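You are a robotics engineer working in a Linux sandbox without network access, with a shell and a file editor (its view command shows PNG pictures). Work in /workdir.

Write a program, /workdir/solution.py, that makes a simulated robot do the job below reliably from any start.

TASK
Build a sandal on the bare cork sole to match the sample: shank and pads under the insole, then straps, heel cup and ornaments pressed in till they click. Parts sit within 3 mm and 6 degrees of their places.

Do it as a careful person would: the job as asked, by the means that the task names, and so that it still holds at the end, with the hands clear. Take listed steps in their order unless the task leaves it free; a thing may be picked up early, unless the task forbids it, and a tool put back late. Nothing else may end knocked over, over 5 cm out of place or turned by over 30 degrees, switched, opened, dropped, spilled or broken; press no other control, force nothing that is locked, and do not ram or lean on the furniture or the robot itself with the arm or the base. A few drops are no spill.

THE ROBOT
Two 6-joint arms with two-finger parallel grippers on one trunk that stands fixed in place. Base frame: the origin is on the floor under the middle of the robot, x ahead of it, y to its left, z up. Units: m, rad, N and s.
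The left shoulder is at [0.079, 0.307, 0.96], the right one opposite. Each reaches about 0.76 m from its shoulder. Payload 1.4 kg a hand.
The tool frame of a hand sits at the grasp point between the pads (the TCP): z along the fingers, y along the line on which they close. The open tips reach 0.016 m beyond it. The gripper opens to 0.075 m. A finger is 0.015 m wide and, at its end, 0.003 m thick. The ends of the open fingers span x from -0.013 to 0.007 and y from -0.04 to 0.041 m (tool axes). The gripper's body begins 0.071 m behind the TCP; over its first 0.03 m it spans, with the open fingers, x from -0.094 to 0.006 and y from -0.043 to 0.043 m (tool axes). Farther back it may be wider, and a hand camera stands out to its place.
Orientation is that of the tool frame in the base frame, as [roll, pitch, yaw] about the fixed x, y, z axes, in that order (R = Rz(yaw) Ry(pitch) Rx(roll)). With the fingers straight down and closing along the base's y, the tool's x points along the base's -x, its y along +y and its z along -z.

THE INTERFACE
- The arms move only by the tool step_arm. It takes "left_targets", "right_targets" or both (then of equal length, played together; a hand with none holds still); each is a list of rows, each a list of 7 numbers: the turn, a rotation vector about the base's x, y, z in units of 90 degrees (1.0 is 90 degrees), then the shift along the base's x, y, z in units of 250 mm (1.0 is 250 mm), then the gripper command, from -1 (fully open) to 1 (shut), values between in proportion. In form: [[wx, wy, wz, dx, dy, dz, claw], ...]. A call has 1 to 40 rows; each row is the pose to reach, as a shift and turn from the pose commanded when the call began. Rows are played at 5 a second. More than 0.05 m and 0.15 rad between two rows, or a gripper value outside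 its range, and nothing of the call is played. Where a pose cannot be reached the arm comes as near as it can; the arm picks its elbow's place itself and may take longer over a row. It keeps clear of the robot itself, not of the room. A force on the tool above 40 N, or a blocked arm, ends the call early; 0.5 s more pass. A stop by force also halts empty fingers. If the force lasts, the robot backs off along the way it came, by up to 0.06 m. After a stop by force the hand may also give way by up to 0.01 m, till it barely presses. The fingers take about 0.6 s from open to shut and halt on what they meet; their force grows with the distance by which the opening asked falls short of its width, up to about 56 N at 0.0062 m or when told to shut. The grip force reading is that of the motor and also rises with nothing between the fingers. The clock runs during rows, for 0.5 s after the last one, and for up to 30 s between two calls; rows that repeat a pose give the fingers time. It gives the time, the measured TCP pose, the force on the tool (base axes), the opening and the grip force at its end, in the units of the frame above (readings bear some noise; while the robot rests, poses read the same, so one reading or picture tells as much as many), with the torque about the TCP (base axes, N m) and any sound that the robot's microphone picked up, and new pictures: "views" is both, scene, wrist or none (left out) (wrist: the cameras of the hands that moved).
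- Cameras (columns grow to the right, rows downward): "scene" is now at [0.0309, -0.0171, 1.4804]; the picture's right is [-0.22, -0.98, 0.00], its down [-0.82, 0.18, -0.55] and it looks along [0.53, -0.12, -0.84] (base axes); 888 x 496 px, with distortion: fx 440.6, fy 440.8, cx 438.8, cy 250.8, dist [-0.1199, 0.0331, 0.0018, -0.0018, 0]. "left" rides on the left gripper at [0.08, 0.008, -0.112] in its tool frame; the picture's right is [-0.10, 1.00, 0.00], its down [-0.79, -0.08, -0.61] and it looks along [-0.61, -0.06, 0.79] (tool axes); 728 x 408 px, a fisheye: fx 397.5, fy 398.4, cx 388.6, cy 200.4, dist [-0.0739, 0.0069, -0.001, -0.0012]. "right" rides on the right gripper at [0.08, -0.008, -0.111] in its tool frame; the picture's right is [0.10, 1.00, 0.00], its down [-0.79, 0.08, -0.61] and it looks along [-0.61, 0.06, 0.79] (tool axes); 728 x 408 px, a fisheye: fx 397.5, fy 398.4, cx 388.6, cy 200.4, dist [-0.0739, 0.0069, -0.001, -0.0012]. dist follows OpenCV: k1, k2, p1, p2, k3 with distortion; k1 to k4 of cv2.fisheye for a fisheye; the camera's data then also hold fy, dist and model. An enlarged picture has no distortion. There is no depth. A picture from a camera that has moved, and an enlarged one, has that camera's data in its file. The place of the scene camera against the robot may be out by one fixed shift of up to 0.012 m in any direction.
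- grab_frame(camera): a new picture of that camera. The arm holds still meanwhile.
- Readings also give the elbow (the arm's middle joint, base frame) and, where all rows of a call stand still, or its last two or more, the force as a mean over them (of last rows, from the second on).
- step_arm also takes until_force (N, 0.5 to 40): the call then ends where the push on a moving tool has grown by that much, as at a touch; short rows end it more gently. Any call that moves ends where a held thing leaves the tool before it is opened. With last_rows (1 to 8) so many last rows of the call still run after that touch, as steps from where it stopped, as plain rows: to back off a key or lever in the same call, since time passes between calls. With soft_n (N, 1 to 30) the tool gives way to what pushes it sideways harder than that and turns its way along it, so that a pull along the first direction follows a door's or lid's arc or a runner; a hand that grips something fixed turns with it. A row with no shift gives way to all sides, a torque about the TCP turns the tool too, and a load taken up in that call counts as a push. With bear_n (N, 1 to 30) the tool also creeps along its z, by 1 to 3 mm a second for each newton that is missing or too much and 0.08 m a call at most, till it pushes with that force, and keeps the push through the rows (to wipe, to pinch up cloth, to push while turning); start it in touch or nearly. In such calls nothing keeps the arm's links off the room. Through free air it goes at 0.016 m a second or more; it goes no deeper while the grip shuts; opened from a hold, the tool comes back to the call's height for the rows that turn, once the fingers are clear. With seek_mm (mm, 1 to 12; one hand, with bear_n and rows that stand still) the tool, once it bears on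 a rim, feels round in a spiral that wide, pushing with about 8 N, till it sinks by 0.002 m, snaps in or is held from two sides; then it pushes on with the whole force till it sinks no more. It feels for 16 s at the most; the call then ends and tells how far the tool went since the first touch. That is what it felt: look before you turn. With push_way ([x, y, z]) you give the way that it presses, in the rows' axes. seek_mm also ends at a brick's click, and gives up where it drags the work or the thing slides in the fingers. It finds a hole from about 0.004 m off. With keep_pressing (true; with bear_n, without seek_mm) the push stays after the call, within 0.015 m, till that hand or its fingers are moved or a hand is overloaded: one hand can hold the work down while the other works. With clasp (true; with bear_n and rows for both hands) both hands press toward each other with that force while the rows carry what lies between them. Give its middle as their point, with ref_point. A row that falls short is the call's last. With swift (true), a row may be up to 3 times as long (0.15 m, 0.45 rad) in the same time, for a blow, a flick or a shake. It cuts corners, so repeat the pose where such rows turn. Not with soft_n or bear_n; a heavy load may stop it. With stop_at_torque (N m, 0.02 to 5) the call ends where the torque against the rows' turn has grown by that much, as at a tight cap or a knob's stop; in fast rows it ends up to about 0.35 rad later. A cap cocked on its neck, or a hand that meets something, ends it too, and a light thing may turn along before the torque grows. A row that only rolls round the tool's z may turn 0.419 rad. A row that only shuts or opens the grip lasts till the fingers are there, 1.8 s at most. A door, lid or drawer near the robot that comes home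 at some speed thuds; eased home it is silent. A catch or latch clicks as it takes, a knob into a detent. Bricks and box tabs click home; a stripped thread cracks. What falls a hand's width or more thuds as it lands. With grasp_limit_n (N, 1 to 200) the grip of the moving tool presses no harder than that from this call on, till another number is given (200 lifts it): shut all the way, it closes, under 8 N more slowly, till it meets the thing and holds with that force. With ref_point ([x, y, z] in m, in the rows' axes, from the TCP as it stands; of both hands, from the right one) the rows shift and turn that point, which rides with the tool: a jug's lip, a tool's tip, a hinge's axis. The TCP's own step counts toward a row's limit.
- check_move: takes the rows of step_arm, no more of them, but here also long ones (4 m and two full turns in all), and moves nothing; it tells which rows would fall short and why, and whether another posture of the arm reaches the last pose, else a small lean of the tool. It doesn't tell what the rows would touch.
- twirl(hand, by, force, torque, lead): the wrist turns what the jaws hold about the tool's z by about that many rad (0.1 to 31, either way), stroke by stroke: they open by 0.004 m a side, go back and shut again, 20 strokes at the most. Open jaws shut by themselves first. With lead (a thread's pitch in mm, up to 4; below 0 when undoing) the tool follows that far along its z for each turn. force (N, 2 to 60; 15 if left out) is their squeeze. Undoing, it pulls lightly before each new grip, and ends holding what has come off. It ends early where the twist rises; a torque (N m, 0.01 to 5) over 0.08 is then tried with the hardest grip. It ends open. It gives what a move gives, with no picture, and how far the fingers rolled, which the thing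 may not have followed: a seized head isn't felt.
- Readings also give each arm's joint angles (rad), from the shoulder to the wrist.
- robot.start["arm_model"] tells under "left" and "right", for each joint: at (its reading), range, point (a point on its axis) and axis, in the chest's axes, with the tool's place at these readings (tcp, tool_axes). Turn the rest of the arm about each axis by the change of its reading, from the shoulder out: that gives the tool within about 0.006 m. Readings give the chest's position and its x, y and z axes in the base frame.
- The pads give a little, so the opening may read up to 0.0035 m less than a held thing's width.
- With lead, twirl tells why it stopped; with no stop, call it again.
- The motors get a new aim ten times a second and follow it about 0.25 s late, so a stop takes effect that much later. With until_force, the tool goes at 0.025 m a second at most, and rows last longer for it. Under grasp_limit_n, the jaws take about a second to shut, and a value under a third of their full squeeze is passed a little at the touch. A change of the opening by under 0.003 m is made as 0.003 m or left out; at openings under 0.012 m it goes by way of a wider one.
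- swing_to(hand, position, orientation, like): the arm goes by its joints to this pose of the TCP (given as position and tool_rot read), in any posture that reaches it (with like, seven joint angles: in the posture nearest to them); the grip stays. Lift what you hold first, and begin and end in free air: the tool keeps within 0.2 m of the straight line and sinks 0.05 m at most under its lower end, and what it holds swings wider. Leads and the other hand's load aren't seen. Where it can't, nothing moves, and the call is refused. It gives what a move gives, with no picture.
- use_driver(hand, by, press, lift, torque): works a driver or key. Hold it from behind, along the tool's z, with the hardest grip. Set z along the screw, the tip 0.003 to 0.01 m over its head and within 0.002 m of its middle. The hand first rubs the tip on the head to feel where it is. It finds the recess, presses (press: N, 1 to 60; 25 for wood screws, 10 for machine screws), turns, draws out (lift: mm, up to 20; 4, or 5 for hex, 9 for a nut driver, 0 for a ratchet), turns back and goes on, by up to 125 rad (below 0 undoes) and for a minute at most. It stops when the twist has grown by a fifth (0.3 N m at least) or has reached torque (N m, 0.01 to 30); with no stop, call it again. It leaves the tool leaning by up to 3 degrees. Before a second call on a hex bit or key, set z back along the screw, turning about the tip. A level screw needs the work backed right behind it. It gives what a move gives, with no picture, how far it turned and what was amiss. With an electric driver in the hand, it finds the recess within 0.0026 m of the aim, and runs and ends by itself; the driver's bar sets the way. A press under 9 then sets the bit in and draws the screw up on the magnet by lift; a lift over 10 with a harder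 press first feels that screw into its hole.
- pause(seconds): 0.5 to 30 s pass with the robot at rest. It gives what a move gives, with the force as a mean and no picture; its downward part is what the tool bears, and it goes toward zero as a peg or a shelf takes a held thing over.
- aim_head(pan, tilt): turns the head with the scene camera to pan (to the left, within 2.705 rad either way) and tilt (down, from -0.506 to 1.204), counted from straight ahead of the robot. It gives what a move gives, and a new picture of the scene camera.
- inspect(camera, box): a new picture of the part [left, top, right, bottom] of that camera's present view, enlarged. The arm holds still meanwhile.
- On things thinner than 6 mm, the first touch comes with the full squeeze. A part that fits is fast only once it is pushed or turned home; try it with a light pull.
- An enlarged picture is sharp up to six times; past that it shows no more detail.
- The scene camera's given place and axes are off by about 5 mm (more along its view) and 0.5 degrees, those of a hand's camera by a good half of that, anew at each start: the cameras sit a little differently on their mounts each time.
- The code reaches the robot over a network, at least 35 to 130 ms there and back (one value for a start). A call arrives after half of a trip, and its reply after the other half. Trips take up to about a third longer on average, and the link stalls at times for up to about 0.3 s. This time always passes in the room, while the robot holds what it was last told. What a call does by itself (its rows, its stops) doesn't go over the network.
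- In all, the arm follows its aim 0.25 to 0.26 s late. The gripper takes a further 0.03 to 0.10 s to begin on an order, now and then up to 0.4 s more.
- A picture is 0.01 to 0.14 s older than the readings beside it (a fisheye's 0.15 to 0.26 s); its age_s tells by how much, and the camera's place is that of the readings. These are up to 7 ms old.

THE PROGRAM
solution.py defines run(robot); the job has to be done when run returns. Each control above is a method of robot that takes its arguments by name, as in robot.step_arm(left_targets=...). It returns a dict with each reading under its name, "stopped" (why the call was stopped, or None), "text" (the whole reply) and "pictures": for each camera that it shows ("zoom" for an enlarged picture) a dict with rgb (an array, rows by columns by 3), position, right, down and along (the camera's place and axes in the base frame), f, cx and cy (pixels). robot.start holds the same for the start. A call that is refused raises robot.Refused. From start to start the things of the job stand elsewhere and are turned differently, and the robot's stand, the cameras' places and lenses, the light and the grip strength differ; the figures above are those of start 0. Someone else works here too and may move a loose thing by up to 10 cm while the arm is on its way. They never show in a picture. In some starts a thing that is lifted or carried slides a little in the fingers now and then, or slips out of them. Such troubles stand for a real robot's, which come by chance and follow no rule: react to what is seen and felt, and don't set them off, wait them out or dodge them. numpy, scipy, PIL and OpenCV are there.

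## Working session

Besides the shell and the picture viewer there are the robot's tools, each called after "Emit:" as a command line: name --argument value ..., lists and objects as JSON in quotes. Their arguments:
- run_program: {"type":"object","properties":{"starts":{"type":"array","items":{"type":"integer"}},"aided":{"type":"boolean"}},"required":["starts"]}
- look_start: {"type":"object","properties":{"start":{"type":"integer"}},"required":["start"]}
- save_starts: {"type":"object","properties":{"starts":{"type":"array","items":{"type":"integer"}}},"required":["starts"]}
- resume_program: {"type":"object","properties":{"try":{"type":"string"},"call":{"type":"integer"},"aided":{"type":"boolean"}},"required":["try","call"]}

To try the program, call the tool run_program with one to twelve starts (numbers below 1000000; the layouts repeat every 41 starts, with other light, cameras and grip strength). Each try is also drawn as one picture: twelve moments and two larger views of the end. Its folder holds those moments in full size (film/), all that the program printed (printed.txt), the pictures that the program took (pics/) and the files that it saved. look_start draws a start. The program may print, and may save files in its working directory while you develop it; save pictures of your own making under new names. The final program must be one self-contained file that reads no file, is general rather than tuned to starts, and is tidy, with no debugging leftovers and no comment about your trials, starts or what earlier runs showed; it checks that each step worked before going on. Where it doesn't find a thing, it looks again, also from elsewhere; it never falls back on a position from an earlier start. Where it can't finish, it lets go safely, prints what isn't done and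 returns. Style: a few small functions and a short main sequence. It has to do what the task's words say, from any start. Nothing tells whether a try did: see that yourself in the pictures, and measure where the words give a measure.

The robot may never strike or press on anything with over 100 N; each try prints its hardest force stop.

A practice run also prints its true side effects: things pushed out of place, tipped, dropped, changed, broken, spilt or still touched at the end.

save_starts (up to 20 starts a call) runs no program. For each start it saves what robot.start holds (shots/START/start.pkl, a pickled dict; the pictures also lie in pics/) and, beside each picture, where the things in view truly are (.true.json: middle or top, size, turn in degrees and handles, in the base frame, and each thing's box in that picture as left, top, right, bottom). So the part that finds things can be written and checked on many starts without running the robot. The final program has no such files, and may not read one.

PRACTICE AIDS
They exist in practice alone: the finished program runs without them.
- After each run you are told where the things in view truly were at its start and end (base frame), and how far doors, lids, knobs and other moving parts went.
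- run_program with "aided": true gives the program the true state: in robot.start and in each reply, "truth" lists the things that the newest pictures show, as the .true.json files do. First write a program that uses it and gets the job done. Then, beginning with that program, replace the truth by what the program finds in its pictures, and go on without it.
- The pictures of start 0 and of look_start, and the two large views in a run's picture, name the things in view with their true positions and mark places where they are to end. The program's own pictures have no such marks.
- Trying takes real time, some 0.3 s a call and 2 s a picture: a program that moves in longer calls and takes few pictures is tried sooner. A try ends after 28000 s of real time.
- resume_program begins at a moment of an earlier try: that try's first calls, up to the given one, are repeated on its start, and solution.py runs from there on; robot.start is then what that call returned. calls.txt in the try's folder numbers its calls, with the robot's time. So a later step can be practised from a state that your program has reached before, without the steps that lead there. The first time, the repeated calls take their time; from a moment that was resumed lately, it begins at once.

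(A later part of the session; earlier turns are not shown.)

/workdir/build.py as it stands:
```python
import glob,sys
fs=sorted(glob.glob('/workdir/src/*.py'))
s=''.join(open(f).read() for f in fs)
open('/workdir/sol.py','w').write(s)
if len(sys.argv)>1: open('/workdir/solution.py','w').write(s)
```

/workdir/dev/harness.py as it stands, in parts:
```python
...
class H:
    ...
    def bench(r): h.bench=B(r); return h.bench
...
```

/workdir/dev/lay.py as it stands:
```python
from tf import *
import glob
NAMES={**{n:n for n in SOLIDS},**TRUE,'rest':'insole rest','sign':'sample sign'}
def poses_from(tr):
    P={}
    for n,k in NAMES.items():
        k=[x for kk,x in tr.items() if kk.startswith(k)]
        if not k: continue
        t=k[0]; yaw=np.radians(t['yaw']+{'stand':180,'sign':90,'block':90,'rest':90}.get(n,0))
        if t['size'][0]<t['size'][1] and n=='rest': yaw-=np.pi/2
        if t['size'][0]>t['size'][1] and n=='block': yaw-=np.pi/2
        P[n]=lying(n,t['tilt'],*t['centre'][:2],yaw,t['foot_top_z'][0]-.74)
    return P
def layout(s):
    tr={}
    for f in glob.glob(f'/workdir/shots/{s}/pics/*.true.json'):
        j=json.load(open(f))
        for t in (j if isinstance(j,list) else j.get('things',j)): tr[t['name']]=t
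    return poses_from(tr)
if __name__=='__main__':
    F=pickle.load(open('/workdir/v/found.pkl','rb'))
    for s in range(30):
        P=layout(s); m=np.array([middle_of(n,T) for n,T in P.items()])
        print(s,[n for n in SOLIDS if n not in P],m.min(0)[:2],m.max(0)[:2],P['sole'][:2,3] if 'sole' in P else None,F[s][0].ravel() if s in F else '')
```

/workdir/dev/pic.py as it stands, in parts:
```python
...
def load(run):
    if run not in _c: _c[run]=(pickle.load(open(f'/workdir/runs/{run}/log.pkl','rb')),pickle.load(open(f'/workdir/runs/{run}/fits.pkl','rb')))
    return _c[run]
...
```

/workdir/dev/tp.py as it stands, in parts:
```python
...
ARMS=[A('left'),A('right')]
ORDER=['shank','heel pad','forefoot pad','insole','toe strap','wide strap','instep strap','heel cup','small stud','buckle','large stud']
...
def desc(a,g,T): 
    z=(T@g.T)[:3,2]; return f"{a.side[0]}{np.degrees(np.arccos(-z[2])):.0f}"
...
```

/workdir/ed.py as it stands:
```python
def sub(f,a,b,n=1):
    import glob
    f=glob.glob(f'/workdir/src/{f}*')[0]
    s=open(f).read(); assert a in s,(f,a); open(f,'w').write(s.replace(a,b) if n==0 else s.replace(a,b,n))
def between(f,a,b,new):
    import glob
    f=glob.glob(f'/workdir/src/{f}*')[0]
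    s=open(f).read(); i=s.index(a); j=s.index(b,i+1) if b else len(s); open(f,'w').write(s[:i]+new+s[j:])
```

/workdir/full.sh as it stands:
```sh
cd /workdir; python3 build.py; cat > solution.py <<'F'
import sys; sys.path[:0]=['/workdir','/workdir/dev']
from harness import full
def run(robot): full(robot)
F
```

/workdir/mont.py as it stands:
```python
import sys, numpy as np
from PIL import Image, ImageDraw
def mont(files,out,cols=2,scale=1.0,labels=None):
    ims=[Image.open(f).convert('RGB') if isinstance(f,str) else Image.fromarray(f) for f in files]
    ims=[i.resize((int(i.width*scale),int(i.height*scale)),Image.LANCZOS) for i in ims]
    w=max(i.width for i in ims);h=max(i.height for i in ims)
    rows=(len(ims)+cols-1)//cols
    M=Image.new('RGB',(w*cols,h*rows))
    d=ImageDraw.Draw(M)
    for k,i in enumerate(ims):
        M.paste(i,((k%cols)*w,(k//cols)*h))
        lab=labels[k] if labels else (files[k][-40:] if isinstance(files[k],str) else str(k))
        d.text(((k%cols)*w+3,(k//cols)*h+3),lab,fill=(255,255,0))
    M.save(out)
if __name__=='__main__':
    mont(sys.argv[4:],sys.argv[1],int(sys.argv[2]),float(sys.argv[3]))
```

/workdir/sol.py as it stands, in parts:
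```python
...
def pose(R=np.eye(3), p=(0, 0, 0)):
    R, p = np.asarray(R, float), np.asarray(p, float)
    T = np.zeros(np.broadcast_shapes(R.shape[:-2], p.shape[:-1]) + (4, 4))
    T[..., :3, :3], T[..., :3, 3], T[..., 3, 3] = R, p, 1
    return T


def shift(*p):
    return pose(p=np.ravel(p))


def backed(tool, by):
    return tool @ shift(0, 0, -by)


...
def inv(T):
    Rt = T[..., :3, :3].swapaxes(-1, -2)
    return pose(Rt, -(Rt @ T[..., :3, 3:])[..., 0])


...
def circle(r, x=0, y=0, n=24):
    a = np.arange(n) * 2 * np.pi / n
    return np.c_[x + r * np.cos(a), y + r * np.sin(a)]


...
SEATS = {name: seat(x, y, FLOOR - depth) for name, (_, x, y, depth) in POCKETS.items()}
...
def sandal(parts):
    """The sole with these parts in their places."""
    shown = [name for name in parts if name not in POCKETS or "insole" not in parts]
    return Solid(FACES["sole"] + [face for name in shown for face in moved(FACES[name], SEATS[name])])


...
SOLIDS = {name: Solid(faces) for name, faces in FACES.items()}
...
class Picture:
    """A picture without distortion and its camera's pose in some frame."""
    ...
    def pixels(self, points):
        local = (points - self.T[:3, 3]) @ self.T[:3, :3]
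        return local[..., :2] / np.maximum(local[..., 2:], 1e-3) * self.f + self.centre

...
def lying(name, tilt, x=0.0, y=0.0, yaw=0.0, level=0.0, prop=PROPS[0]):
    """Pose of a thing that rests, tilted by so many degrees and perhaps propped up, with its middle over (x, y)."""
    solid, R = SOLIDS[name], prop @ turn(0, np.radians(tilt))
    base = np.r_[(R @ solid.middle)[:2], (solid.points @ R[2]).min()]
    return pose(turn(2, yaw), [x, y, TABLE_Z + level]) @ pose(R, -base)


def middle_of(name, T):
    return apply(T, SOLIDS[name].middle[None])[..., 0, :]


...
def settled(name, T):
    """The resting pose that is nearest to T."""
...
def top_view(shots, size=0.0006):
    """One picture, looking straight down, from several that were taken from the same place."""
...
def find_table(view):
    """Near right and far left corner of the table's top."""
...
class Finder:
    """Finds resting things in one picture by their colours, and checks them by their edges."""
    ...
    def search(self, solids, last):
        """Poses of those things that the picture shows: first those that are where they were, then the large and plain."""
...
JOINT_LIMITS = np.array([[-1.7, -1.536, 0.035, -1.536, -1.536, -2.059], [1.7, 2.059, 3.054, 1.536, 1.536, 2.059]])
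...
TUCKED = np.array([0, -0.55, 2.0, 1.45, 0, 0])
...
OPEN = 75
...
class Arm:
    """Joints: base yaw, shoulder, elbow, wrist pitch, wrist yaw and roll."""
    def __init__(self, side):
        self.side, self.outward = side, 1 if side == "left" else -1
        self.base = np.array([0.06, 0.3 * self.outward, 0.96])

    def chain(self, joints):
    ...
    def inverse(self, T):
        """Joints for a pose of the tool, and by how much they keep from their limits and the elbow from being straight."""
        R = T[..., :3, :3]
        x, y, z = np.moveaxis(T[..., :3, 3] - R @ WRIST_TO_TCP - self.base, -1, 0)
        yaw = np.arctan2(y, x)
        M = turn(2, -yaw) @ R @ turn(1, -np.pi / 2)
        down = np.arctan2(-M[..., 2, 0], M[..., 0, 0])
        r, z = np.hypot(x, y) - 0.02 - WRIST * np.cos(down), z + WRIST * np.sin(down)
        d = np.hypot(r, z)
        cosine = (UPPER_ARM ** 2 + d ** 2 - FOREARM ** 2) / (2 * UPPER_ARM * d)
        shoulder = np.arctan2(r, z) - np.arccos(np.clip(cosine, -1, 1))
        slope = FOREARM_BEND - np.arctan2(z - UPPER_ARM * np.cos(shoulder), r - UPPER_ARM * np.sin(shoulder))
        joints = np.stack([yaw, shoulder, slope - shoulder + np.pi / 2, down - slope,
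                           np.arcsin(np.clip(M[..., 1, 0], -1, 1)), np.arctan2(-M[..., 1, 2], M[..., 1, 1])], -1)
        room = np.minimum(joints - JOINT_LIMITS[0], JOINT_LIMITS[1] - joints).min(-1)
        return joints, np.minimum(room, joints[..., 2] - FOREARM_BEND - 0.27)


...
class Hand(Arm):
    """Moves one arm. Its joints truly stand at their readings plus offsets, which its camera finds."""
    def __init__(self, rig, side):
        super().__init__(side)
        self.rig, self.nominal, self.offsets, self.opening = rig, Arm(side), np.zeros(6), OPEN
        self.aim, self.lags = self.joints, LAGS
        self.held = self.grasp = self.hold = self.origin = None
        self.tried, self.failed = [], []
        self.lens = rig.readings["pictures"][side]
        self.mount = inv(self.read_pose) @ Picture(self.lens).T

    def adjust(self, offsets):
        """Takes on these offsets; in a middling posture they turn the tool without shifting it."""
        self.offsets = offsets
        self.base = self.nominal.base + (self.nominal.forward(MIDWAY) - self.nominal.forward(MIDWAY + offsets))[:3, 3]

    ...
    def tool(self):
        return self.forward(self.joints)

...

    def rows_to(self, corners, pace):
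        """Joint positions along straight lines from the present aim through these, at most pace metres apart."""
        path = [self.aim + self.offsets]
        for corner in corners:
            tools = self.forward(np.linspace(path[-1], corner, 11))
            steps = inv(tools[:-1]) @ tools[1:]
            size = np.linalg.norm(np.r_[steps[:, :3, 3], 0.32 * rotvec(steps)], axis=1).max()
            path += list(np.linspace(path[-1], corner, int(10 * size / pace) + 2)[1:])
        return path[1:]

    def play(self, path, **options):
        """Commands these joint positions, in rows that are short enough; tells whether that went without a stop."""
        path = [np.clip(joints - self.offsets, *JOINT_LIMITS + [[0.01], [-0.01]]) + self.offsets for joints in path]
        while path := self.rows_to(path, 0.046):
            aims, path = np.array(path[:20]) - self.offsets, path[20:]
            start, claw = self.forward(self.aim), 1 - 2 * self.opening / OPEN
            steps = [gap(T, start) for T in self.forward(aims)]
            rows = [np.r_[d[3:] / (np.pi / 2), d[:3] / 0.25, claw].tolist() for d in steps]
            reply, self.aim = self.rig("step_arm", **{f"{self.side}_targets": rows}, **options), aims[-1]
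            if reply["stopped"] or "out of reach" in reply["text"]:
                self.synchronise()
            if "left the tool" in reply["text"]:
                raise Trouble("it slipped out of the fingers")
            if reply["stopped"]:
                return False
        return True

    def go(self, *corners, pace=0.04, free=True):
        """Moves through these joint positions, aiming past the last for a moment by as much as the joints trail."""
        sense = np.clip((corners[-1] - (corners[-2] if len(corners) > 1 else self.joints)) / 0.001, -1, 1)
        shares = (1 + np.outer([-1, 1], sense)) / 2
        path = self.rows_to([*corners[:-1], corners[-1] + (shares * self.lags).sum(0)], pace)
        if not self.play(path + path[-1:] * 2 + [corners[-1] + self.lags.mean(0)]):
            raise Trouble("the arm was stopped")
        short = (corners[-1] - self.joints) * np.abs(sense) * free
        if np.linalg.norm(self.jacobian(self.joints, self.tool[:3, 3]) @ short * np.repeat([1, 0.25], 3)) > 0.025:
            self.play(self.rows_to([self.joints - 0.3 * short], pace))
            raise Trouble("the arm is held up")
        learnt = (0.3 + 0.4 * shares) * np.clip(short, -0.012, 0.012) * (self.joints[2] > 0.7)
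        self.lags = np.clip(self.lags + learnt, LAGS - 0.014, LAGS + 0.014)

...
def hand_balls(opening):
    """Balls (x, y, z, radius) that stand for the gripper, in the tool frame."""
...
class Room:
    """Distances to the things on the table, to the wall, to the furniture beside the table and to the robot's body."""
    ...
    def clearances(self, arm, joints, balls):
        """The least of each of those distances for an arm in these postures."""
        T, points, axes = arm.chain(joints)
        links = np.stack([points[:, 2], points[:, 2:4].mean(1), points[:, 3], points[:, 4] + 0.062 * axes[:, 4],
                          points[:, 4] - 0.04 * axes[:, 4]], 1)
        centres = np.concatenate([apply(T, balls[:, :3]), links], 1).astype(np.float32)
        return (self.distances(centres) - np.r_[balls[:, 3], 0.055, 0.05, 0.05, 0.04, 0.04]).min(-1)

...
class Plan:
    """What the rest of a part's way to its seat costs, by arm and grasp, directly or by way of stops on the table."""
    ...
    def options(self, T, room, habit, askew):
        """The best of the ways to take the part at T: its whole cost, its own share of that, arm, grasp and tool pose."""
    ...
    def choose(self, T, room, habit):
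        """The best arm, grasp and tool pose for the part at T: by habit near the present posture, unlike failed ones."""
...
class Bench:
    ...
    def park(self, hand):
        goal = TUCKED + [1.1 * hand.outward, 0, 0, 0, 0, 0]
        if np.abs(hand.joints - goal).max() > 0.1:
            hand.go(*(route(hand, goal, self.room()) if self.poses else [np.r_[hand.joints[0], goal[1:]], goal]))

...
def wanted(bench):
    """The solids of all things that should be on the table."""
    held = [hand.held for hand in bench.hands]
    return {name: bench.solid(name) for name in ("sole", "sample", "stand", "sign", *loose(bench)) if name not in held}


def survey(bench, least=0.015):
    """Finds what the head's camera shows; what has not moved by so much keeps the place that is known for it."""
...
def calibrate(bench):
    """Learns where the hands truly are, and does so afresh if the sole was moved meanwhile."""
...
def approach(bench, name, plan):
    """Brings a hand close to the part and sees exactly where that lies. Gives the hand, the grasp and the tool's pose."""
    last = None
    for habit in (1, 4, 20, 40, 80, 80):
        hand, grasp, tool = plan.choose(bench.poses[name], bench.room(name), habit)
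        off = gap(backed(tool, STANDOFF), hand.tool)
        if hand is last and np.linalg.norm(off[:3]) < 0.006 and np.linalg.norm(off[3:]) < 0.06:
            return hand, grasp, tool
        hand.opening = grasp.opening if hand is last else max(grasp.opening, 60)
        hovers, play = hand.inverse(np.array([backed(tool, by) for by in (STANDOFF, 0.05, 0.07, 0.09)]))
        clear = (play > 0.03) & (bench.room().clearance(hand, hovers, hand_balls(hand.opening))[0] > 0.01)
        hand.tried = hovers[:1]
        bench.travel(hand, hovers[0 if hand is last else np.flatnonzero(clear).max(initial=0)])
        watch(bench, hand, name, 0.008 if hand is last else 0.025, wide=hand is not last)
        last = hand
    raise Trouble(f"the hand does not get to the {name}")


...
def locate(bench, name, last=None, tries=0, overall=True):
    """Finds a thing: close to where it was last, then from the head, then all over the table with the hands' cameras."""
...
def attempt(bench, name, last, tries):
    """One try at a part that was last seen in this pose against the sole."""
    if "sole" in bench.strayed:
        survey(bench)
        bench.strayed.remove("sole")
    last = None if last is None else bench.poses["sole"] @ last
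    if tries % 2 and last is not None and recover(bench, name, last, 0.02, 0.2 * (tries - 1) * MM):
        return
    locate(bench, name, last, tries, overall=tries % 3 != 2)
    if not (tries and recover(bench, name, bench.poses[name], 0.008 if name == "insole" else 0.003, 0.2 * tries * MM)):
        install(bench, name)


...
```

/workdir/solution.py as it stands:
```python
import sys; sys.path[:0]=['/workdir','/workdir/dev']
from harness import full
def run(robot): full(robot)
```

```bash
cd /workdir; python3 - <<'E'
from ed import *
sub('50','''        self.base = np.array([0.06, 0.3 * self.outward, 0.96])
''','''        self.base, self.offsets = np.array([0.06, 0.3 * self.outward, 0.96]), np.zeros(6)
''')
sub('50','''        room = np.minimum(joints - JOINT_LIMITS[0], JOINT_LIMITS[1] - joints).min(-1)
''','''        low, high = JOINT_LIMITS + [np.maximum(self.offsets - 0.02, 0), np.minimum(self.offsets + 0.02, 0)]
        room = np.minimum(joints - low, high - joints).min(-1)
''')
sub('50','''        self.rig, self.nominal, self.offsets, self.opening = rig, Arm(side), np.zeros(6), OPEN
''','''        self.rig, self.nominal, self.opening = rig, Arm(side), OPEN
''')
sub('50','''    def rows_to(self''','''    def limited(self, joints, margin):
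        """The nearest joint positions that keep so far from the ends of their ranges."""
        return np.clip(joints - self.offsets, *JOINT_LIMITS + [[margin], [-margin]]) + self.offsets

    def rows_to(self''')
sub('50','''        path = [np.clip(joints - self.offsets, *JOINT_LIMITS + [[0.01], [-0.01]]) + self.offsets for joints in path]
''','''        path = [self.limited(joints, 0.01) for joints in path]
''')
sub('50','''        sense = np.clip((corners[-1]''','''        corners = [self.limited(corner, 0.02) for corner in corners]
        sense = np.clip((corners[-1]''')
sub('70','''        goal = TUCKED + [1.1 * hand.outward, 0, 0, 0, 0, 0]
''','''        goal = hand.limited(TUCKED + [1.1 * hand.outward, 0, 0, 0, 0, 0], 0.05)
''')
E
python3 build.py; cat > dev/far.py <<'E'
from tp import *
np.set_printoptions(precision=3,suppress=True,linewidth=200)
print(pickle.load(open('/workdir/runs/090_start38/state60.pkl','rb'))['table'])
O=np.load('/tmp/offsets.npy'); rng=np.random.default_rng(1)
P=layout(30); P['sign']=lying('sign',0,.69,-.305,0); P['sample']=lying('sample',0,.66,-.05,np.pi)
P['stand']=shift(0,0,-.002)@P['stand']
n='large stud'; built=tuple(ORDER[:-1])
for k in range(12):
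    tab=np.array([[.31,-.65],[.73,.55]])+rng.normal(0,.004)
    for a in ARMS: Hand.adjust(type('x',(),{'__setattr__':lambda s,k,v:setattr(a,k,v),'nominal':Arm(a.side)})(),O[rng.integers(len(O))])
    T=shift(*rng.normal(0,.002,2),0)@P[n]
    room=Room(tab,[(sandal(built) if k=='sole' else SOLIDS[k],X) for k,X in P.items() if k not in ORDER])
    plan=Plan(ARMS,n,T,P['sole']@SEATS[n],room)
    try:
        c=plan.options(T,room,0,False); a,g,tool=c[2:]
        q,play=a.inverse(tool)
        print(k,round(tab[1,0]-T[0,3],3),c[:2],desc(a,g,tool@inv(g.T)),q,play,np.array(room.clearances(a,q[None],hand_balls(g.opening))).T*1e3)
    except Trouble as e: print(k,e)
E
cd dev; python3 far.py
```

```text
[[ 0.228 -0.689]
 [ 0.648  0.511]]
0 0.02 (np.float64(49.55216490947461), np.float64(40.22135889063199)) r50 [-0.239  1.188  1.06   0.049  0.248 -0.214] 0.5493428449474105 [[-0.18   3.941  4.061]]
1 0.024 (np.float64(58.018461775712815), np.float64(50.071881796352706)) r45 [-0.22   1.269  0.841  0.271  0.216 -0.221] 0.3307132435214385 [[ 5.6   -2.096  5.3  ]]
2 0.02 (np.float64(inf), np.float64(inf)) l0 [-0.857  1.531  0.24   1.37   0.     0.626] -0.27 [[ 27.63   83.198 -13.132]]
3 0.017 (np.float64(inf), np.float64(inf)) l0 [-0.871  1.529  0.24   1.372  0.     0.612] -0.27 [[ 21.59   90.867 -14.106]]
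4 0.021 (np.float64(58.758654854313626), np.float64(49.42999206074201)) r50 [-0.243  1.16   1.112  0.024  0.251 -0.217] 0.6017642126832166 [[-2.09   4.942  4.061]]
5 0.016 (np.float64(inf), np.float64(inf)) l0 [-0.857  1.53   0.24   1.372  0.     0.626] -0.27 [[ 26.492  82.788 -14.207]]
6 0.009 (np.float64(inf), np.float64(inf)) l0 [-0.873  1.527  0.24   1.374  0.     0.61 ] -0.27 [[ 15.84   93.628 -14.751]]
7 0.02 (np.float64(inf), np.float64(inf)) l0 [-0.873  1.528  0.24   1.374  0.     0.61 ] -0.27 [[ 14.759  94.897 -14.387]]
8 0.01 (np.float64(inf), np.float64(inf)) l0 [-0.844  1.528  0.24   1.374  0.     0.64 ] -0.27 [[ 34.384  70.39  -15.573]]
9 0.025 (np.float64(51.37849505032202), np.float64(43.43633488036802)) r45 [-0.238  1.259  0.866  0.258  0.228 -0.234] 0.356310249228746 [[ 5.6   -0.843  5.3  ]]
10 0.021 (np.float64(61.59167810869778), np.float64(52.268196207526316)) r50 [-0.236  1.335  0.778  0.182  0.246 -0.212] 0.26778645472059326 [[-2.09   5.022  4.061]]
11 0.015 (np.float64(59.56912126610665), np.float64(50.242503372209946)) r50 [-0.239  1.225  0.998  0.073  0.248 -0.214] 0.48757976033985795 [[-2.09  -0.75   4.061]]
```

```bash
cd /workdir; cat > /tmp/wall.py <<'E'
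import sys,glob,json,pickle; sys.path[:0]=['/workdir','/workdir/dev']
from sol import *
from PIL import Image
from mont import mont
np.set_printoptions(precision=3,suppress=True,linewidth=200)
def load(f):
    d=json.load(open(f[:-4]+'.json')); d['rgb']=np.array(Image.open(f).convert('RGB')); return d
ims=[]
for r in ('087_start30','088_start38','087_start33','088_start40'):
    fs=sorted(glob.glob(f'/workdir/runs/{r}/pics/*_zoom.png'))[:9]
    shots=[load(f) for f in fs]
    v=top_view(shots); tab=find_table(v); print(r,tab.ravel())
    if r.endswith('30'):
        P=Finder(v,tab).search({n:SOLIDS[n] for n in ('sole','sample','stand','sign',*SEATS)},{}); print({n:middle_of(n,P[n]) for n in P if n in('sole','sample','sign','stand','large stud')}); pickle.dump((tab,P),open('/tmp/P30.pkl','wb'))
    p=Picture(shots[5]); im=p.rgb.copy()
    for dx in (0,.02,.04,.06):
        a=p.pixels(np.array([[tab[1,0]+dx,.4,0],[tab[1,0]+dx,1.6,0]])).astype(int)
        b=(a[0]+(a[1]-a[0])*np.linspace(0,1,40)[:,None]).astype(int)
        for x in b: cv2.circle(im,tuple(x),1,(255,0,0) if dx==0 else (255,255,0),-1)
    ims.append(im)
mont(ims,'/tmp/m.png',2,0.7)
E
python3 /tmp/wall.py
```

```text
087_start30 [ 0.32 -0.68  0.74  0.52]
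{'sole': array([ 0.513, -0.086,  0.76 ]), 'sample': array([ 0.653, -0.075,  0.797]), 'stand': array([ 0.594, -0.407,  0.747]), 'sign': array([ 0.686, -0.299,  0.768]), 'large stud': array([ 0.711, -0.418,  0.748])}
088_start38 [ 0.228 -0.7    0.648  0.5  ]
087_start33 [ 0.24  -0.596  0.66   0.604]
088_start40 [ 0.168 -0.628  0.588  0.572]
```

View /tmp/m.png

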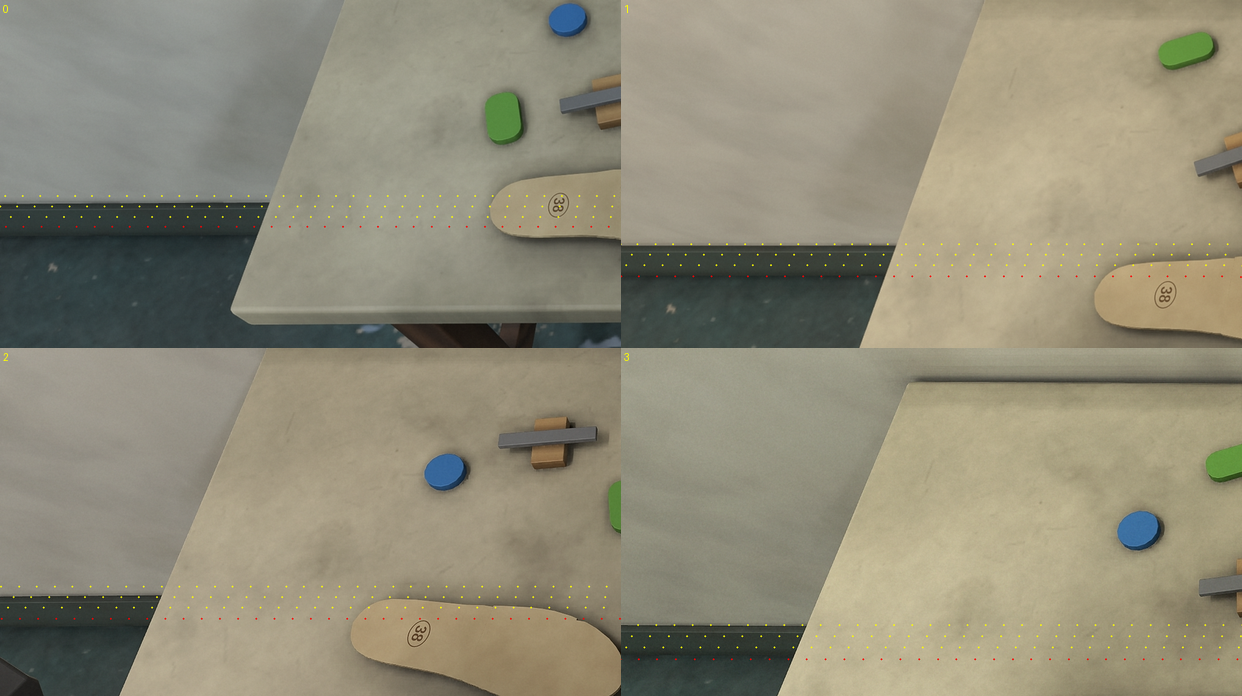

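```bash
cd /workdir; cat > dev/far.py <<'E'
from tp import *
np.set_printoptions(precision=3,suppress=True,linewidth=200)
O=np.load('/tmp/offsets.npy'); rng=np.random.default_rng(1)
tab0,P=pickle.load(open('/tmp/P30.pkl','rb')); c=shift(.006,-.005,0); tab0=tab0+c[:2,3]
P={k:settled(k,c@T) for k,T in P.items()}; P['stand']=shift(0,0,-.002)@layout(30)['stand']; P['large stud']=layout(30)['large stud']
n='large stud'; built=tuple(ORDER[:-1])
for k in range(14):
    tab=tab0+rng.normal(0,.003)
    for a in ARMS: Hand.adjust(type('x',(),{'__setattr__':lambda s,k,v:setattr(a,k,v),'nominal':Arm(a.side)})(),O[rng.integers(len(O))])
    d=rng.normal(0,.004,2); T=shift(*d,0)@P[n]
    room=Room(tab,[(sandal(built) if k=='sole' else SOLIDS[k],X) for k,X in P.items() if k not in ORDER])
    plan=Plan(ARMS,n,T,P['sole']@SEATS[n],room)
    c=plan.options(T,room,0,False); a,g,tool=c[2:]
    q,play=a.inverse(tool)
    print(k,d*1e3,round(tab[1,0]-T[0,3],3),np.array(c[:2]),desc(a,g,tool@inv(g.T)),q[2].round(2),play.round(2),np.array(room.clearances(a,q[None],hand_balls(g.opening))).T*1e3)
E
cd dev; python3 far.py; cd ..; p=runs/087_start30/pics; python3 mont.py /tmp/m.png 4 0.45 $(ls $p/*_zoom.png | awk -F/ '{n=substr($NF,1,3)+0; if (n>=722 && n<=760) print}' | head -12)
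```

```text
0 [ 1.322 -5.213] 0.035 [17.77   9.825] r45 0.85 0.34 [[13.24   8.924  5.3  ]]
1 [-2.148  2.324] 0.04 [18.473 10.527] r45 0.86 0.35 [[ 5.6   14.073  5.3  ]]
2 [0.114 2.187] 0.036 [17.676  9.731] r45 0.96 0.45 [[ 5.6   10.189  5.3  ]]
3 [-1.928  2.395] 0.035 [18.428 10.483] r45 0.86 0.35 [[5.6   8.928 5.3  ]]
4 [-3.128 -1.029] 0.038 [17.303  9.279] r45 0.95 0.44 [[ 7.51  12.456  5.3  ]]
5 [5.176 4.027] 0.03 [51.967 42.644] r50 0.71 0.2 [[6.991 0.205 4.061]]
6 [-0.699 -1.689] 0.028 [22.553 14.61 ] r45 0.72 0.21 [[7.51  1.774 5.3  ]]
7 [-0.49   8.471] 0.036 [18.083 10.14 ] r45 0.97 0.46 [[5.6   6.763 5.3  ]]
8 [8.171 2.587] 0.023 [62.086 54.144] r45 0.68 0.17 [[ 5.6   -2.298  5.3  ]]
9 [-6.592  0.67 ] 0.044 [17.999  9.977] r45 0.91 0.4 [[ 5.6  17.79  5.3 ]]
10 [-2.733 -0.288] 0.038 [21.362 12.04 ] r50 0.81 0.3 [[14.644  8.417  4.061]]
11 [0.382 0.142] 0.032 [18.962 11.019] r45 0.79 0.28 [[7.51  5.993 5.3  ]]
12 [3.565 1.283] 0.03 [46.216 36.894] r50 0.64 0.13 [[10.811  0.273  4.061]]
13 [-2.006  3.517] 0.035 [19.204 11.262] r45 0.84 0.33 [[5.6   5.182 5.3  ]]
```

View /tmp/m.png

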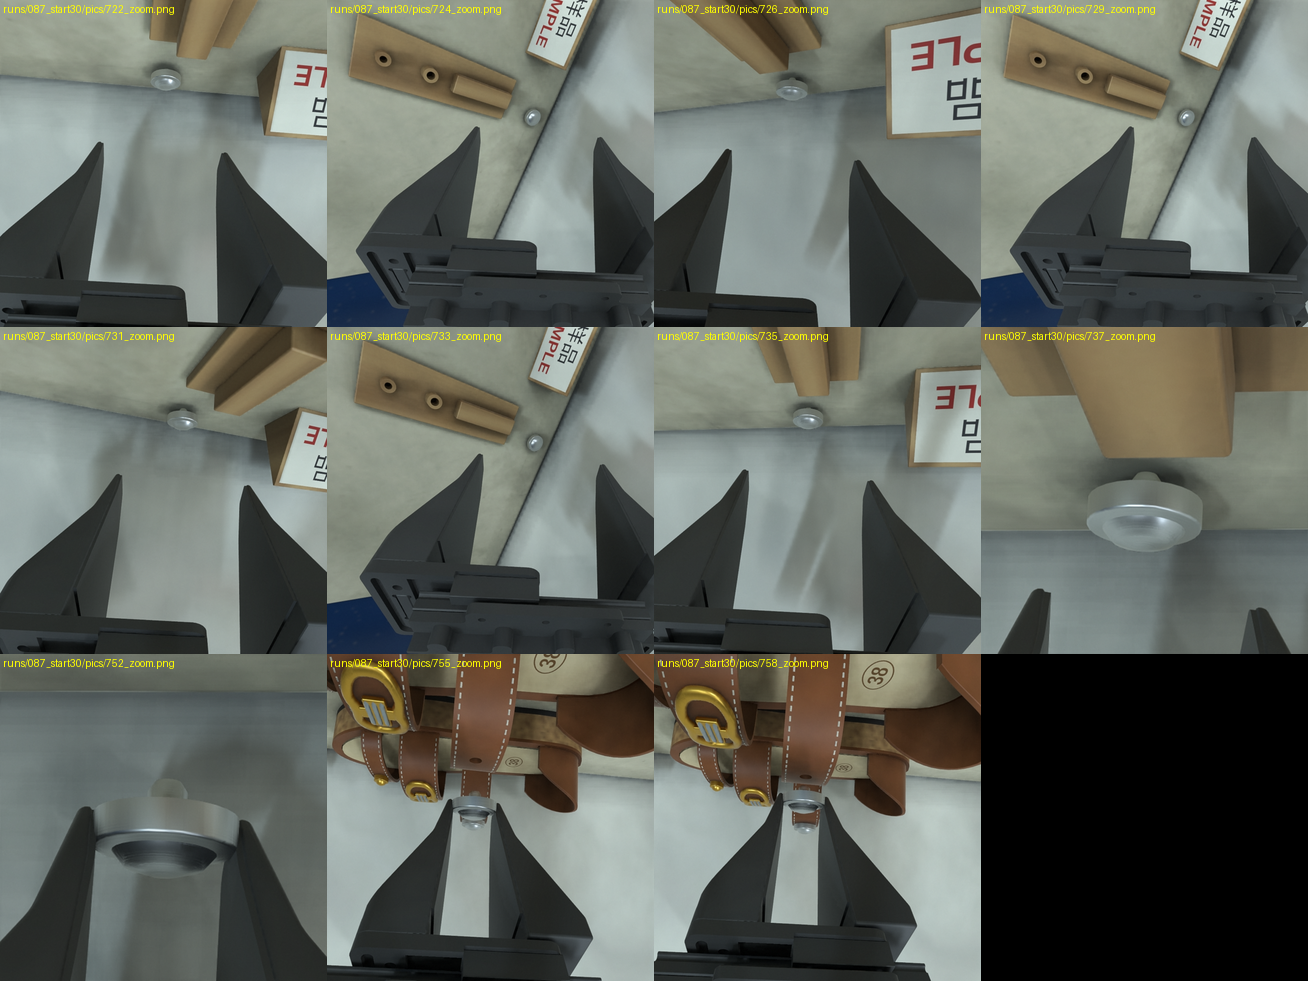

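```bash
cd /workdir; python3 - <<'E'
from ed import *
sub('80','''    """Brings a hand close to the part and sees exactly where that lies. Gives the hand, the grasp and the tool's pose."""
    last = None
    for habit in (1, 4, 20, 40, 80, 80):
        hand, grasp, tool = plan.choose(bench.poses[name], bench.room(name), habit)
        off = gap(backed(tool, STANDOFF), hand.tool)
        if hand is last and np.linalg.norm(off[:3]) < 0.006 and np.linalg.norm(off[3:]) < 0.06:
            return hand, grasp, tool
''','''    """Brings a hand close to the part and sees exactly where that lies. Gives the hand, the grasp and the tool's pose.
    A part that seems out of reach at the first look, which is from afar, gets a closer one."""
    last = None
    for looks, habit in enumerate((1, 4, 20, 40, 80, 80)):
        with contextlib.suppress(Trouble if looks == 1 else ()):
            hand, grasp, tool = plan.choose(bench.poses[name], bench.room(name), habit)
            off = gap(backed(tool, STANDOFF), hand.tool)
            if hand is last and np.linalg.norm(off[:3]) < 0.006 and np.linalg.norm(off[3:]) < 0.06:
                return hand, grasp, tool
''')
sub('90','''    survey(bench)
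    locate(bench, "sole")
    calibrate(bench)
    for name in wanted(bench):
''','''    for last_try in (False, False, True):
        with contextlib.suppress(() if last_try else MISHAPS):
            survey(bench)
            locate(bench, "sole")
            calibrate(bench)
            break
    for name in wanted(bench):
''')
E
python3 - <<'E'
import contextlib
with contextlib.suppress((ValueError,IndexError)): raise ValueError
try:
    with contextlib.suppress(()): raise ValueError
except ValueError: print('ok')
E
./full.sh
```

```text
ok
```

Emit:
run_program --starts '[40,194,235,200,202,204,203,196]' --aided true

```text
start 40: the program ran to its end; ended at 1243 s after 601 calls; force stops 0; side effects: none; picture: runs/092_start40/film.png
truly, at the start (base frame, m): cork sole middle [0.39, -0.009, 0.757], turned -176.0 degrees; shoe shank middle [0.372, 0.186, 0.755], turned -172.0 degrees; heel pad middle [0.426, 0.296, 0.744], turned 53.0 degrees; forefoot pad middle [0.498, 0.222, 0.744], turned -69.0 degrees; leather insole middle [0.232, 0.259, 0.756], turned -178.0 degrees; heel cup middle [0.226, -0.244, 0.763], turned 104.0 degrees; toe strap middle [0.223, -0.03, 0.749], turned -99.0 degrees; wide strap middle [0.384, -0.438, 0.757], turned -169.0 degrees; instep strap middle [0.27, -0.417, 0.753], turned 5.0 degrees; small dome stud middle [0.269, -0.138, 0.747], turned -57.0 degrees; sandal buckle middle [0.391, -0.309, 0.762], turned 151.0 degrees; large dome stud middle [0.468, -0.317, 0.747], turned 26.0 degrees; shank block middle [0.372, 0.186, 0.746], turned -82.0 degrees; insole rest middle [0.233, 0.26, 0.747], turned -88.0 degrees; ornament stand middle [0.358, -0.291, 0.749], turned -119.0 degrees; finished sandal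 middle [0.522, -0.047, 0.795], turned -179.0 degrees
truly, at the end (base frame, m): cork sole middle [0.39, -0.01, 0.757], turned -176.0 degrees; shoe shank middle [0.39, 0.008, 0.768], turned -176.0 degrees; heel pad middle [0.385, 0.08, 0.766], turned 117.0 degrees; leather insole middle [0.389, -0.01, 0.773], turned -176.0 degrees; heel cup middle [0.384, 0.09, 0.793], turned -176.0 degrees; toe strap middle [0.392, -0.083, 0.782], turned -176.0 degrees; wide strap middle [0.393, -0.039, 0.791], turned -176.0 degrees; instep strap middle [0.39, 0.013, 0.802], turned -176.0 degrees; small dome stud middle [0.392, -0.083, 0.802], turned -128.0 degrees; sandal buckle middle [0.393, -0.039, 0.818], turned -176.0 degrees; large dome stud middle [0.39, 0.013, 0.842], turned 76.0 degrees; insole rest middle [0.233, 0.26, 0.747], turned -88.0 degrees; ornament stand middle [0.358, -0.291, 0.749], turned -119.0 degrees; vacuum flask middle [0.3, -0.82, 1.086], turned 0.0 degrees; shank block middle [0.372, 0.186, 0.746], turned -82.0 degrees
instep strap: the instep strap is not where it was

start 194: the program ran to its end; ended at 1712 s after 772 calls; force stops 0; side effects: none; picture: runs/092_start194/film.png
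truly, at the start (base frame, m): cork sole middle [0.519, -0.091, 0.757], turned -180.0 degrees; shoe shank middle [0.519, 0.222, 0.755], turned -165.0 degrees; heel pad middle [0.616, 0.279, 0.744], turned -137.0 degrees; forefoot pad middle [0.503, 0.319, 0.744], turned 17.0 degrees; leather insole middle [0.407, 0.19, 0.756], turned -178.0 degrees; heel cup middle [0.506, -0.305, 0.763], turned -152.0 degrees; toe strap middle [0.4, -0.026, 0.749], turned 88.0 degrees; wide strap middle [0.453, -0.397, 0.757], turned -180.0 degrees; instep strap middle [0.45, -0.536, 0.753], turned -66.0 degrees; small dome stud middle [0.438, -0.291, 0.747], turned -178.0 degrees; sandal buckle middle [0.632, -0.409, 0.762], turned 179.0 degrees; large dome stud middle [0.711, -0.421, 0.747], turned 5.0 degrees; insole rest middle [0.408, 0.192, 0.747], turned -88.0 degrees; shank block middle [0.519, 0.222, 0.746], turned -75.0 degrees; ornament stand middle [0.594, -0.408, 0.749], turned -91.0 degrees
truly, at the end (base frame, m): cork sole middle [0.519, -0.092, 0.757], turned 180.0 degrees; shoe shank middle [0.52, -0.074, 0.768], turned 0.0 degrees; forefoot pad middle [0.517, -0.146, 0.766], turned -1.0 degrees; leather insole middle [0.518, -0.092, 0.773], turned 180.0 degrees; heel cup middle [0.52, 0.008, 0.793], turned 180.0 degrees; toe strap middle [0.516, -0.166, 0.782], turned 0.0 degrees; wide strap middle [0.52, -0.122, 0.791], turned 180.0 degrees; instep strap middle [0.521, -0.07, 0.802], turned 0.0 degrees; small dome stud middle [0.516, -0.166, 0.802], turned -164.0 degrees; sandal buckle middle [0.52, -0.122, 0.818], turned 180.0 degrees; large dome stud middle [0.726, -0.415, 0.747], turned 24.0 degrees
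heel cup: the heel cup cannot be lined up
heel cup: the sole is not where it was
large stud: the fingers missed the large stud
large stud: the large stud is not where it was
large stud: no hand can get at the large stud
large stud: no hand can get at the large stud
large stud: the large stud is not where it was
large stud: something is in the way of the fingers
large stud: no hand can get at the large stud
large stud: no hand can get at the large stud
large stud: the fingers missed the large stud
large stud: the large stud is not where it was
large stud: the large stud is not where it was
large stud: no hand can get at the large stud
large stud: the fingers missed the large stud
large stud: the fingers missed the large stud
Stopped: the large stud could not be fitted. Not fitted: large stud.

start 235: the program ran to its end; ended at 1412 s after 678 calls; force stops 0; side effects: none; picture: runs/092_start235/film.png
truly, at the start (base frame, m): cork sole middle [0.519, -0.091, 0.757], turned -180.0 degrees; shoe shank middle [0.519, 0.222, 0.755], turned -165.0 degrees; heel pad middle [0.616, 0.279, 0.744], turned -137.0 degrees; forefoot pad middle [0.503, 0.319, 0.744], turned 17.0 degrees; leather insole middle [0.407, 0.19, 0.756], turned -178.0 degrees; heel cup middle [0.506, -0.305, 0.763], turned -152.0 degrees; toe strap middle [0.4, -0.026, 0.749], turned 88.0 degrees; wide strap middle [0.453, -0.397, 0.757], turned -180.0 degrees; instep strap middle [0.45, -0.536, 0.753], turned -66.0 degrees; small dome stud middle [0.438, -0.291, 0.747], turned -178.0 degrees; sandal buckle middle [0.632, -0.409, 0.762], turned 179.0 degrees; large dome stud middle [0.711, -0.421, 0.747], turned 5.0 degrees; insole rest middle [0.408, 0.192, 0.747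], turned -88.0 degrees; shank block middle [0.519, 0.222, 0.746], turned -75.0 degrees; ornament stand middle [0.594, -0.408, 0.749], turned -91.0 degrees
truly, at the end (base frame, m): cork sole middle [0.515, -0.098, 0.757], turned -179.0 degrees; forefoot pad middle [0.516, -0.151, 0.766], turned 1.0 degrees; leather insole middle [0.515, -0.098, 0.773], turned -178.0 degrees; heel cup middle [0.514, 0.002, 0.793], turned -180.0 degrees; toe strap middle [0.515, -0.172, 0.782], turned 2.0 degrees; wide strap middle [0.518, -0.128, 0.791], turned -179.0 degrees; instep strap middle [0.517, -0.076, 0.802], turned 1.0 degrees; small dome stud middle [0.515, -0.172, 0.802], turned 134.0 degrees; sandal buckle middle [0.518, -0.128, 0.818], turned -179.0 degrees; large dome stud middle [0.517, -0.076, 0.842], turned -11.0 degrees
heel cup: the sole is not where it was
heel cup: the sole is not where it was
large stud: the large stud is not where it was
large stud: no hand can get at the large stud
large stud: the fingers missed the large stud

start 200: the program ran to its end; ended at 1118 s after 554 calls; force stops 0; side effects: none; picture: runs/092_start200/film.png
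truly, at the start (base frame, m): cork sole middle [0.39, -0.087, 0.757], turned 172.0 degrees; shoe shank middle [0.448, 0.211, 0.755], turned 167.0 degrees; heel pad middle [0.259, -0.129, 0.744], turned 61.0 degrees; forefoot pad middle [0.351, 0.108, 0.744], turned 124.0 degrees; leather insole middle [0.263, 0.191, 0.756], turned -180.0 degrees; heel cup middle [0.383, -0.307, 0.763], turned 8.0 degrees; toe strap middle [0.445, -0.535, 0.749], turned 6.0 degrees; wide strap middle [0.281, -0.296, 0.757], turned -80.0 degrees; instep strap middle [0.294, -0.417, 0.753], turned 10.0 degrees; small dome stud middle [0.379, -0.472, 0.747], turned -95.0 degrees; sandal buckle middle [0.483, -0.414, 0.762], turned 171.0 degrees; large dome stud middle [0.204, -0.502, 0.747], turned -129.0 degrees; insole rest middle [0.264, 0.192, 0.747], turned -90.0 degrees; finished sandal middle [0.527, -0.111, 0.795], turned 179.0 degrees; shank block middle [0.448, 0.211, 0.746], turned -103.0 degrees; ornament stand middle [0.446, -0.409, 0.749], turned -99.0 degrees
truly, at the end (base frame, m): cork sole middle [0.39, -0.087, 0.757], turned 172.0 degrees; shoe shank middle [0.394, -0.07, 0.768], turned 172.0 degrees; heel pad middle [0.403, 0.001, 0.766], turned -139.0 degrees; forefoot pad middle [0.381, -0.141, 0.766], turned 172.0 degrees; leather insole middle [0.389, -0.087, 0.773], turned 172.0 degrees; heel cup middle [0.405, 0.011, 0.793], turned 172.0 degrees; toe strap middle [0.377, -0.16, 0.782], turned -8.0 degrees; wide strap middle [0.387, -0.117, 0.791], turned 172.0 degrees; instep strap middle [0.395, -0.066, 0.802], turned 172.0 degrees; small dome stud middle [0.377, -0.16, 0.802], turned -13.0 degrees; sandal buckle middle [0.387, -0.117, 0.818], turned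 171.0 degrees; large dome stud middle [0.395, -0.066, 0.842], turned 90.0 degrees; insole rest middle [0.264, 0.192, 0.747], turned -90.0 degrees; ornament stand middle [0.446, -0.409, 0.749], turned -99.0 degrees
heel pad: the heel pad is not where it was

start 202: the program ran to its end; ended at 1124 s after 562 calls; force stops 0; side effects: none; picture: runs/092_start202/film.png
truly, at the start (base frame, m): cork sole middle [0.402, -0.079, 0.757], turned -158.0 degrees; shoe shank middle [0.449, 0.216, 0.755], turned -158.0 degrees; heel pad middle [0.525, 0.162, 0.744], turned 1.0 degrees; forefoot pad middle [0.568, 0.291, 0.744], turned -69.0 degrees; leather insole middle [0.313, 0.203, 0.756], turned 179.0 degrees; heel cup middle [0.506, -0.36, 0.763], turned -50.0 degrees; toe strap middle [0.461, -0.258, 0.749], turned -166.0 degrees; wide strap middle [0.339, -0.363, 0.757], turned 165.0 degrees; instep strap middle [0.316, -0.555, 0.753], turned 137.0 degrees; small dome stud middle [0.238, -0.455, 0.747], turned 165.0 degrees; sandal buckle middle [0.56, -0.47, 0.762], turned 174.0 degrees; large dome stud middle [0.291, -0.252, 0.747], turned -171.0 degrees; insole rest middle [0.314, 0.205, 0.747], turned -91.0 degrees; shank block middle [0.449, 0.216, 0.746], turned -68.0 degrees; sample sign middle [0.59, -0.305, 0.765], turned -90.0 degrees; ornament stand middle [0.523, -0.466, 0.749], turned -96.0 degrees
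truly, at the end (base frame, m): cork sole middle [0.402, -0.078, 0.757], turned -158.0 degrees; shoe shank middle [0.397, -0.062, 0.768], turned -159.0 degrees; forefoot pad middle [0.422, -0.128, 0.766], turned 22.0 degrees; leather insole middle [0.402, -0.079, 0.773], turned -159.0 degrees; heel cup middle [0.366, 0.015, 0.793], turned -159.0 degrees; toe strap middle [0.427, -0.148, 0.782], turned -158.0 degrees; wide strap middle [0.414, -0.106, 0.791], turned -159.0 degrees; instep strap middle [0.395, -0.057, 0.802], turned -159.0 degrees; small dome stud middle [0.427, -0.148, 0.802], turned -75.0 degrees; sandal buckle middle [0.414, -0.106, 0.818], turned -159.0 degrees; large dome stud middle [0.395, -0.057, 0.842], turned 121.0 degrees; insole rest middle [0.314, 0.205, 0.747], turned -91.0 degrees

start 204: the program ran to its end; ended at 1208 s after 575 calls; force stops 0; side effects: none; picture: runs/092_start204/film.png
truly, at the start (base frame, m): cork sole middle [0.39, -0.009, 0.757], turned -176.0 degrees; shoe shank middle [0.372, 0.186, 0.755], turned -172.0 degrees; heel pad middle [0.426, 0.296, 0.744], turned 53.0 degrees; forefoot pad middle [0.498, 0.222, 0.744], turned -69.0 degrees; leather insole middle [0.232, 0.259, 0.756], turned -178.0 degrees; heel cup middle [0.226, -0.244, 0.763], turned 104.0 degrees; toe strap middle [0.223, -0.03, 0.749], turned -99.0 degrees; wide strap middle [0.384, -0.438, 0.757], turned -169.0 degrees; instep strap middle [0.27, -0.417, 0.753], turned 5.0 degrees; small dome stud middle [0.269, -0.138, 0.747], turned -57.0 degrees; sandal buckle middle [0.391, -0.309, 0.762], turned 151.0 degrees; large dome stud middle [0.468, -0.317, 0.747], turned 26.0 degrees; shank block middle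 [0.372, 0.186, 0.746], turned -82.0 degrees; insole rest middle [0.233, 0.26, 0.747], turned -88.0 degrees; ornament stand middle [0.358, -0.291, 0.749], turned -119.0 degrees; finished sandal middle [0.522, -0.047, 0.795], turned -179.0 degrees
truly, at the end (base frame, m): cork sole middle [0.39, -0.009, 0.757], turned -176.0 degrees; shoe shank middle [0.39, 0.009, 0.768], turned -176.0 degrees; heel pad middle [0.384, 0.081, 0.766], turned 176.0 degrees; forefoot pad middle [0.393, -0.062, 0.766], turned -176.0 degrees; leather insole middle [0.389, -0.009, 0.773], turned -176.0 degrees; heel cup middle [0.383, 0.091, 0.793], turned -176.0 degrees; toe strap middle [0.393, -0.083, 0.782], turned -176.0 degrees; wide strap middle [0.393, -0.039, 0.791], turned -176.0 degrees; instep strap middle [0.39, 0.013, 0.802], turned -176.0 degrees; small dome stud middle [0.393, -0.083, 0.802], turned -143.0 degrees; sandal buckle middle [0.393, -0.039, 0.818], turned -176.0 degrees; large dome stud middle [0.39, 0.013, 0.842], turned 16.0 degrees; insole rest middle [0.233, 0.26, 0.747], turned -88.0 degrees; ornament stand middle [0.358, -0.291, 0.749], turned -119.0 degrees; vacuum flask middle [0.3, -0.82, 1.086], turned 0.0 degrees; shank block middle [0.373, 0.186, 0.746], turned -82.0 degrees
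forefoot pad: the forefoot pad is not where it was
wide strap: it slipped out of the fingers
large stud: something is in the way of the fingers

start 203: the program ran to its end; ended at 1122 s after 581 calls; force stops 0; side effects: none; picture: runs/092_start203/film.png
truly, at the start (base frame, m): cork sole middle [0.465, -0.052, 0.757], turned -175.0 degrees; shoe shank middle [0.48, 0.144, 0.755], turned 141.0 degrees; heel pad middle [0.51, 0.187, 0.744], turned -156.0 degrees; forefoot pad middle [0.332, -0.058, 0.744], turned -132.0 degrees; leather insole middle [0.339, 0.177, 0.756], turned 180.0 degrees; heel cup middle [0.391, -0.459, 0.763], turned -174.0 degrees; toe strap middle [0.418, -0.265, 0.749], turned -171.0 degrees; wide strap middle [0.514, -0.533, 0.757], turned -27.0 degrees; instep strap middle [0.344, -0.404, 0.753], turned 10.0 degrees; small dome stud middle [0.36, -0.139, 0.747], turned 50.0 degrees; sandal buckle middle [0.592, -0.376, 0.762], turned 172.0 degrees; large dome stud middle [0.617, -0.447, 0.747], turned -1.0 degrees; insole rest middle [0.34, 0.178, 0.747], turned -90.0 degrees; shank block middle [0.48, 0.144, 0.746], turned -129.0 degrees; ornament stand middle [0.555, -0.371, 0.749], turned -98.0 degrees; sample sign middle [0.64, -0.255, 0.765], turned -90.0 degrees
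truly, at the end (base frame, m): cork sole middle [0.464, -0.052, 0.757], turned -175.0 degrees; shoe shank middle [0.464, -0.035, 0.768], turned 5.0 degrees; forefoot pad middle [0.467, -0.105, 0.766], turned -175.0 degrees; leather insole middle [0.464, -0.052, 0.773], turned -175.0 degrees; heel cup middle [0.457, 0.047, 0.793], turned -176.0 degrees; toe strap middle [0.467, -0.126, 0.782], turned -175.0 degrees; wide strap middle [0.468, -0.082, 0.791], turned 5.0 degrees; instep strap middle [0.464, -0.03, 0.802], turned 4.0 degrees; small dome stud middle [0.467, -0.126, 0.802], turned -37.0 degrees; sandal buckle middle [0.468, -0.082, 0.818], turned -176.0 degrees; large dome stud middle [0.464, -0.03, 0.842], turned 17.0 degrees; insole rest middle [0.34, 0.178, 0.747], turned -90.0 degrees

start 196: the program ran to its end; ended at 1315 s after 631 calls; force stops 0; side effects: none; picture: runs/092_start196/film.png
truly, at the start (base frame, m): cork sole middle [0.533, -0.024, 0.757], turned 179.0 degrees; shoe shank middle [0.509, 0.274, 0.755], turned 170.0 degrees; heel pad middle [0.484, 0.185, 0.744], turned 115.0 degrees; forefoot pad middle [0.59, 0.198, 0.744], turned -135.0 degrees; leather insole middle [0.394, 0.27, 0.756], turned -177.0 degrees; heel cup middle [0.374, -0.216, 0.763], turned 150.0 degrees; toe strap middle [0.342, -0.008, 0.749], turned 93.0 degrees; wide strap middle [0.413, -0.083, 0.757], turned 106.0 degrees; instep strap middle [0.448, -0.411, 0.753], turned -153.0 degrees; small dome stud middle [0.429, -0.32, 0.747], turned -93.0 degrees; sandal buckle middle [0.609, -0.268, 0.762], turned -158.0 degrees; large dome stud middle [0.538, -0.416, 0.747], turned -24.0 degrees; insole rest middle [0.395,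 0.271, 0.747], turned -87.0 degrees; ornament stand middle [0.574, -0.282, 0.749], turned -68.0 degrees; shank block middle [0.509, 0.274, 0.746], turned -100.0 degrees; sample sign middle [0.69, -0.205, 0.765], turned -90.0 degrees
truly, at the end (base frame, m): cork sole middle [0.53, -0.026, 0.757], turned 177.0 degrees; shoe shank middle [0.531, -0.009, 0.768], turned -3.0 degrees; heel pad middle [0.534, 0.065, 0.766], turned 156.0 degrees; forefoot pad middle [0.527, -0.079, 0.766], turned 176.0 degrees; leather insole middle [0.53, -0.026, 0.773], turned 177.0 degrees; heel cup middle [0.535, 0.074, 0.793], turned 177.0 degrees; toe strap middle [0.524, -0.1, 0.782], turned -2.0 degrees; wide strap middle [0.53, -0.056, 0.791], turned -2.0 degrees; instep strap middle [0.532, -0.004, 0.802], turned 177.0 degrees; small dome stud middle [0.524, -0.1, 0.802], turned -32.0 degrees; sandal buckle middle [0.53, -0.056, 0.818], turned 178.0 degrees; large dome stud middle [0.532, -0.004, 0.842], turned 18.0 degrees; insole rest middle [0.395, 0.271, 0.747], turned -87.0 degrees
toe strap: the fingers missed the toe strap
```

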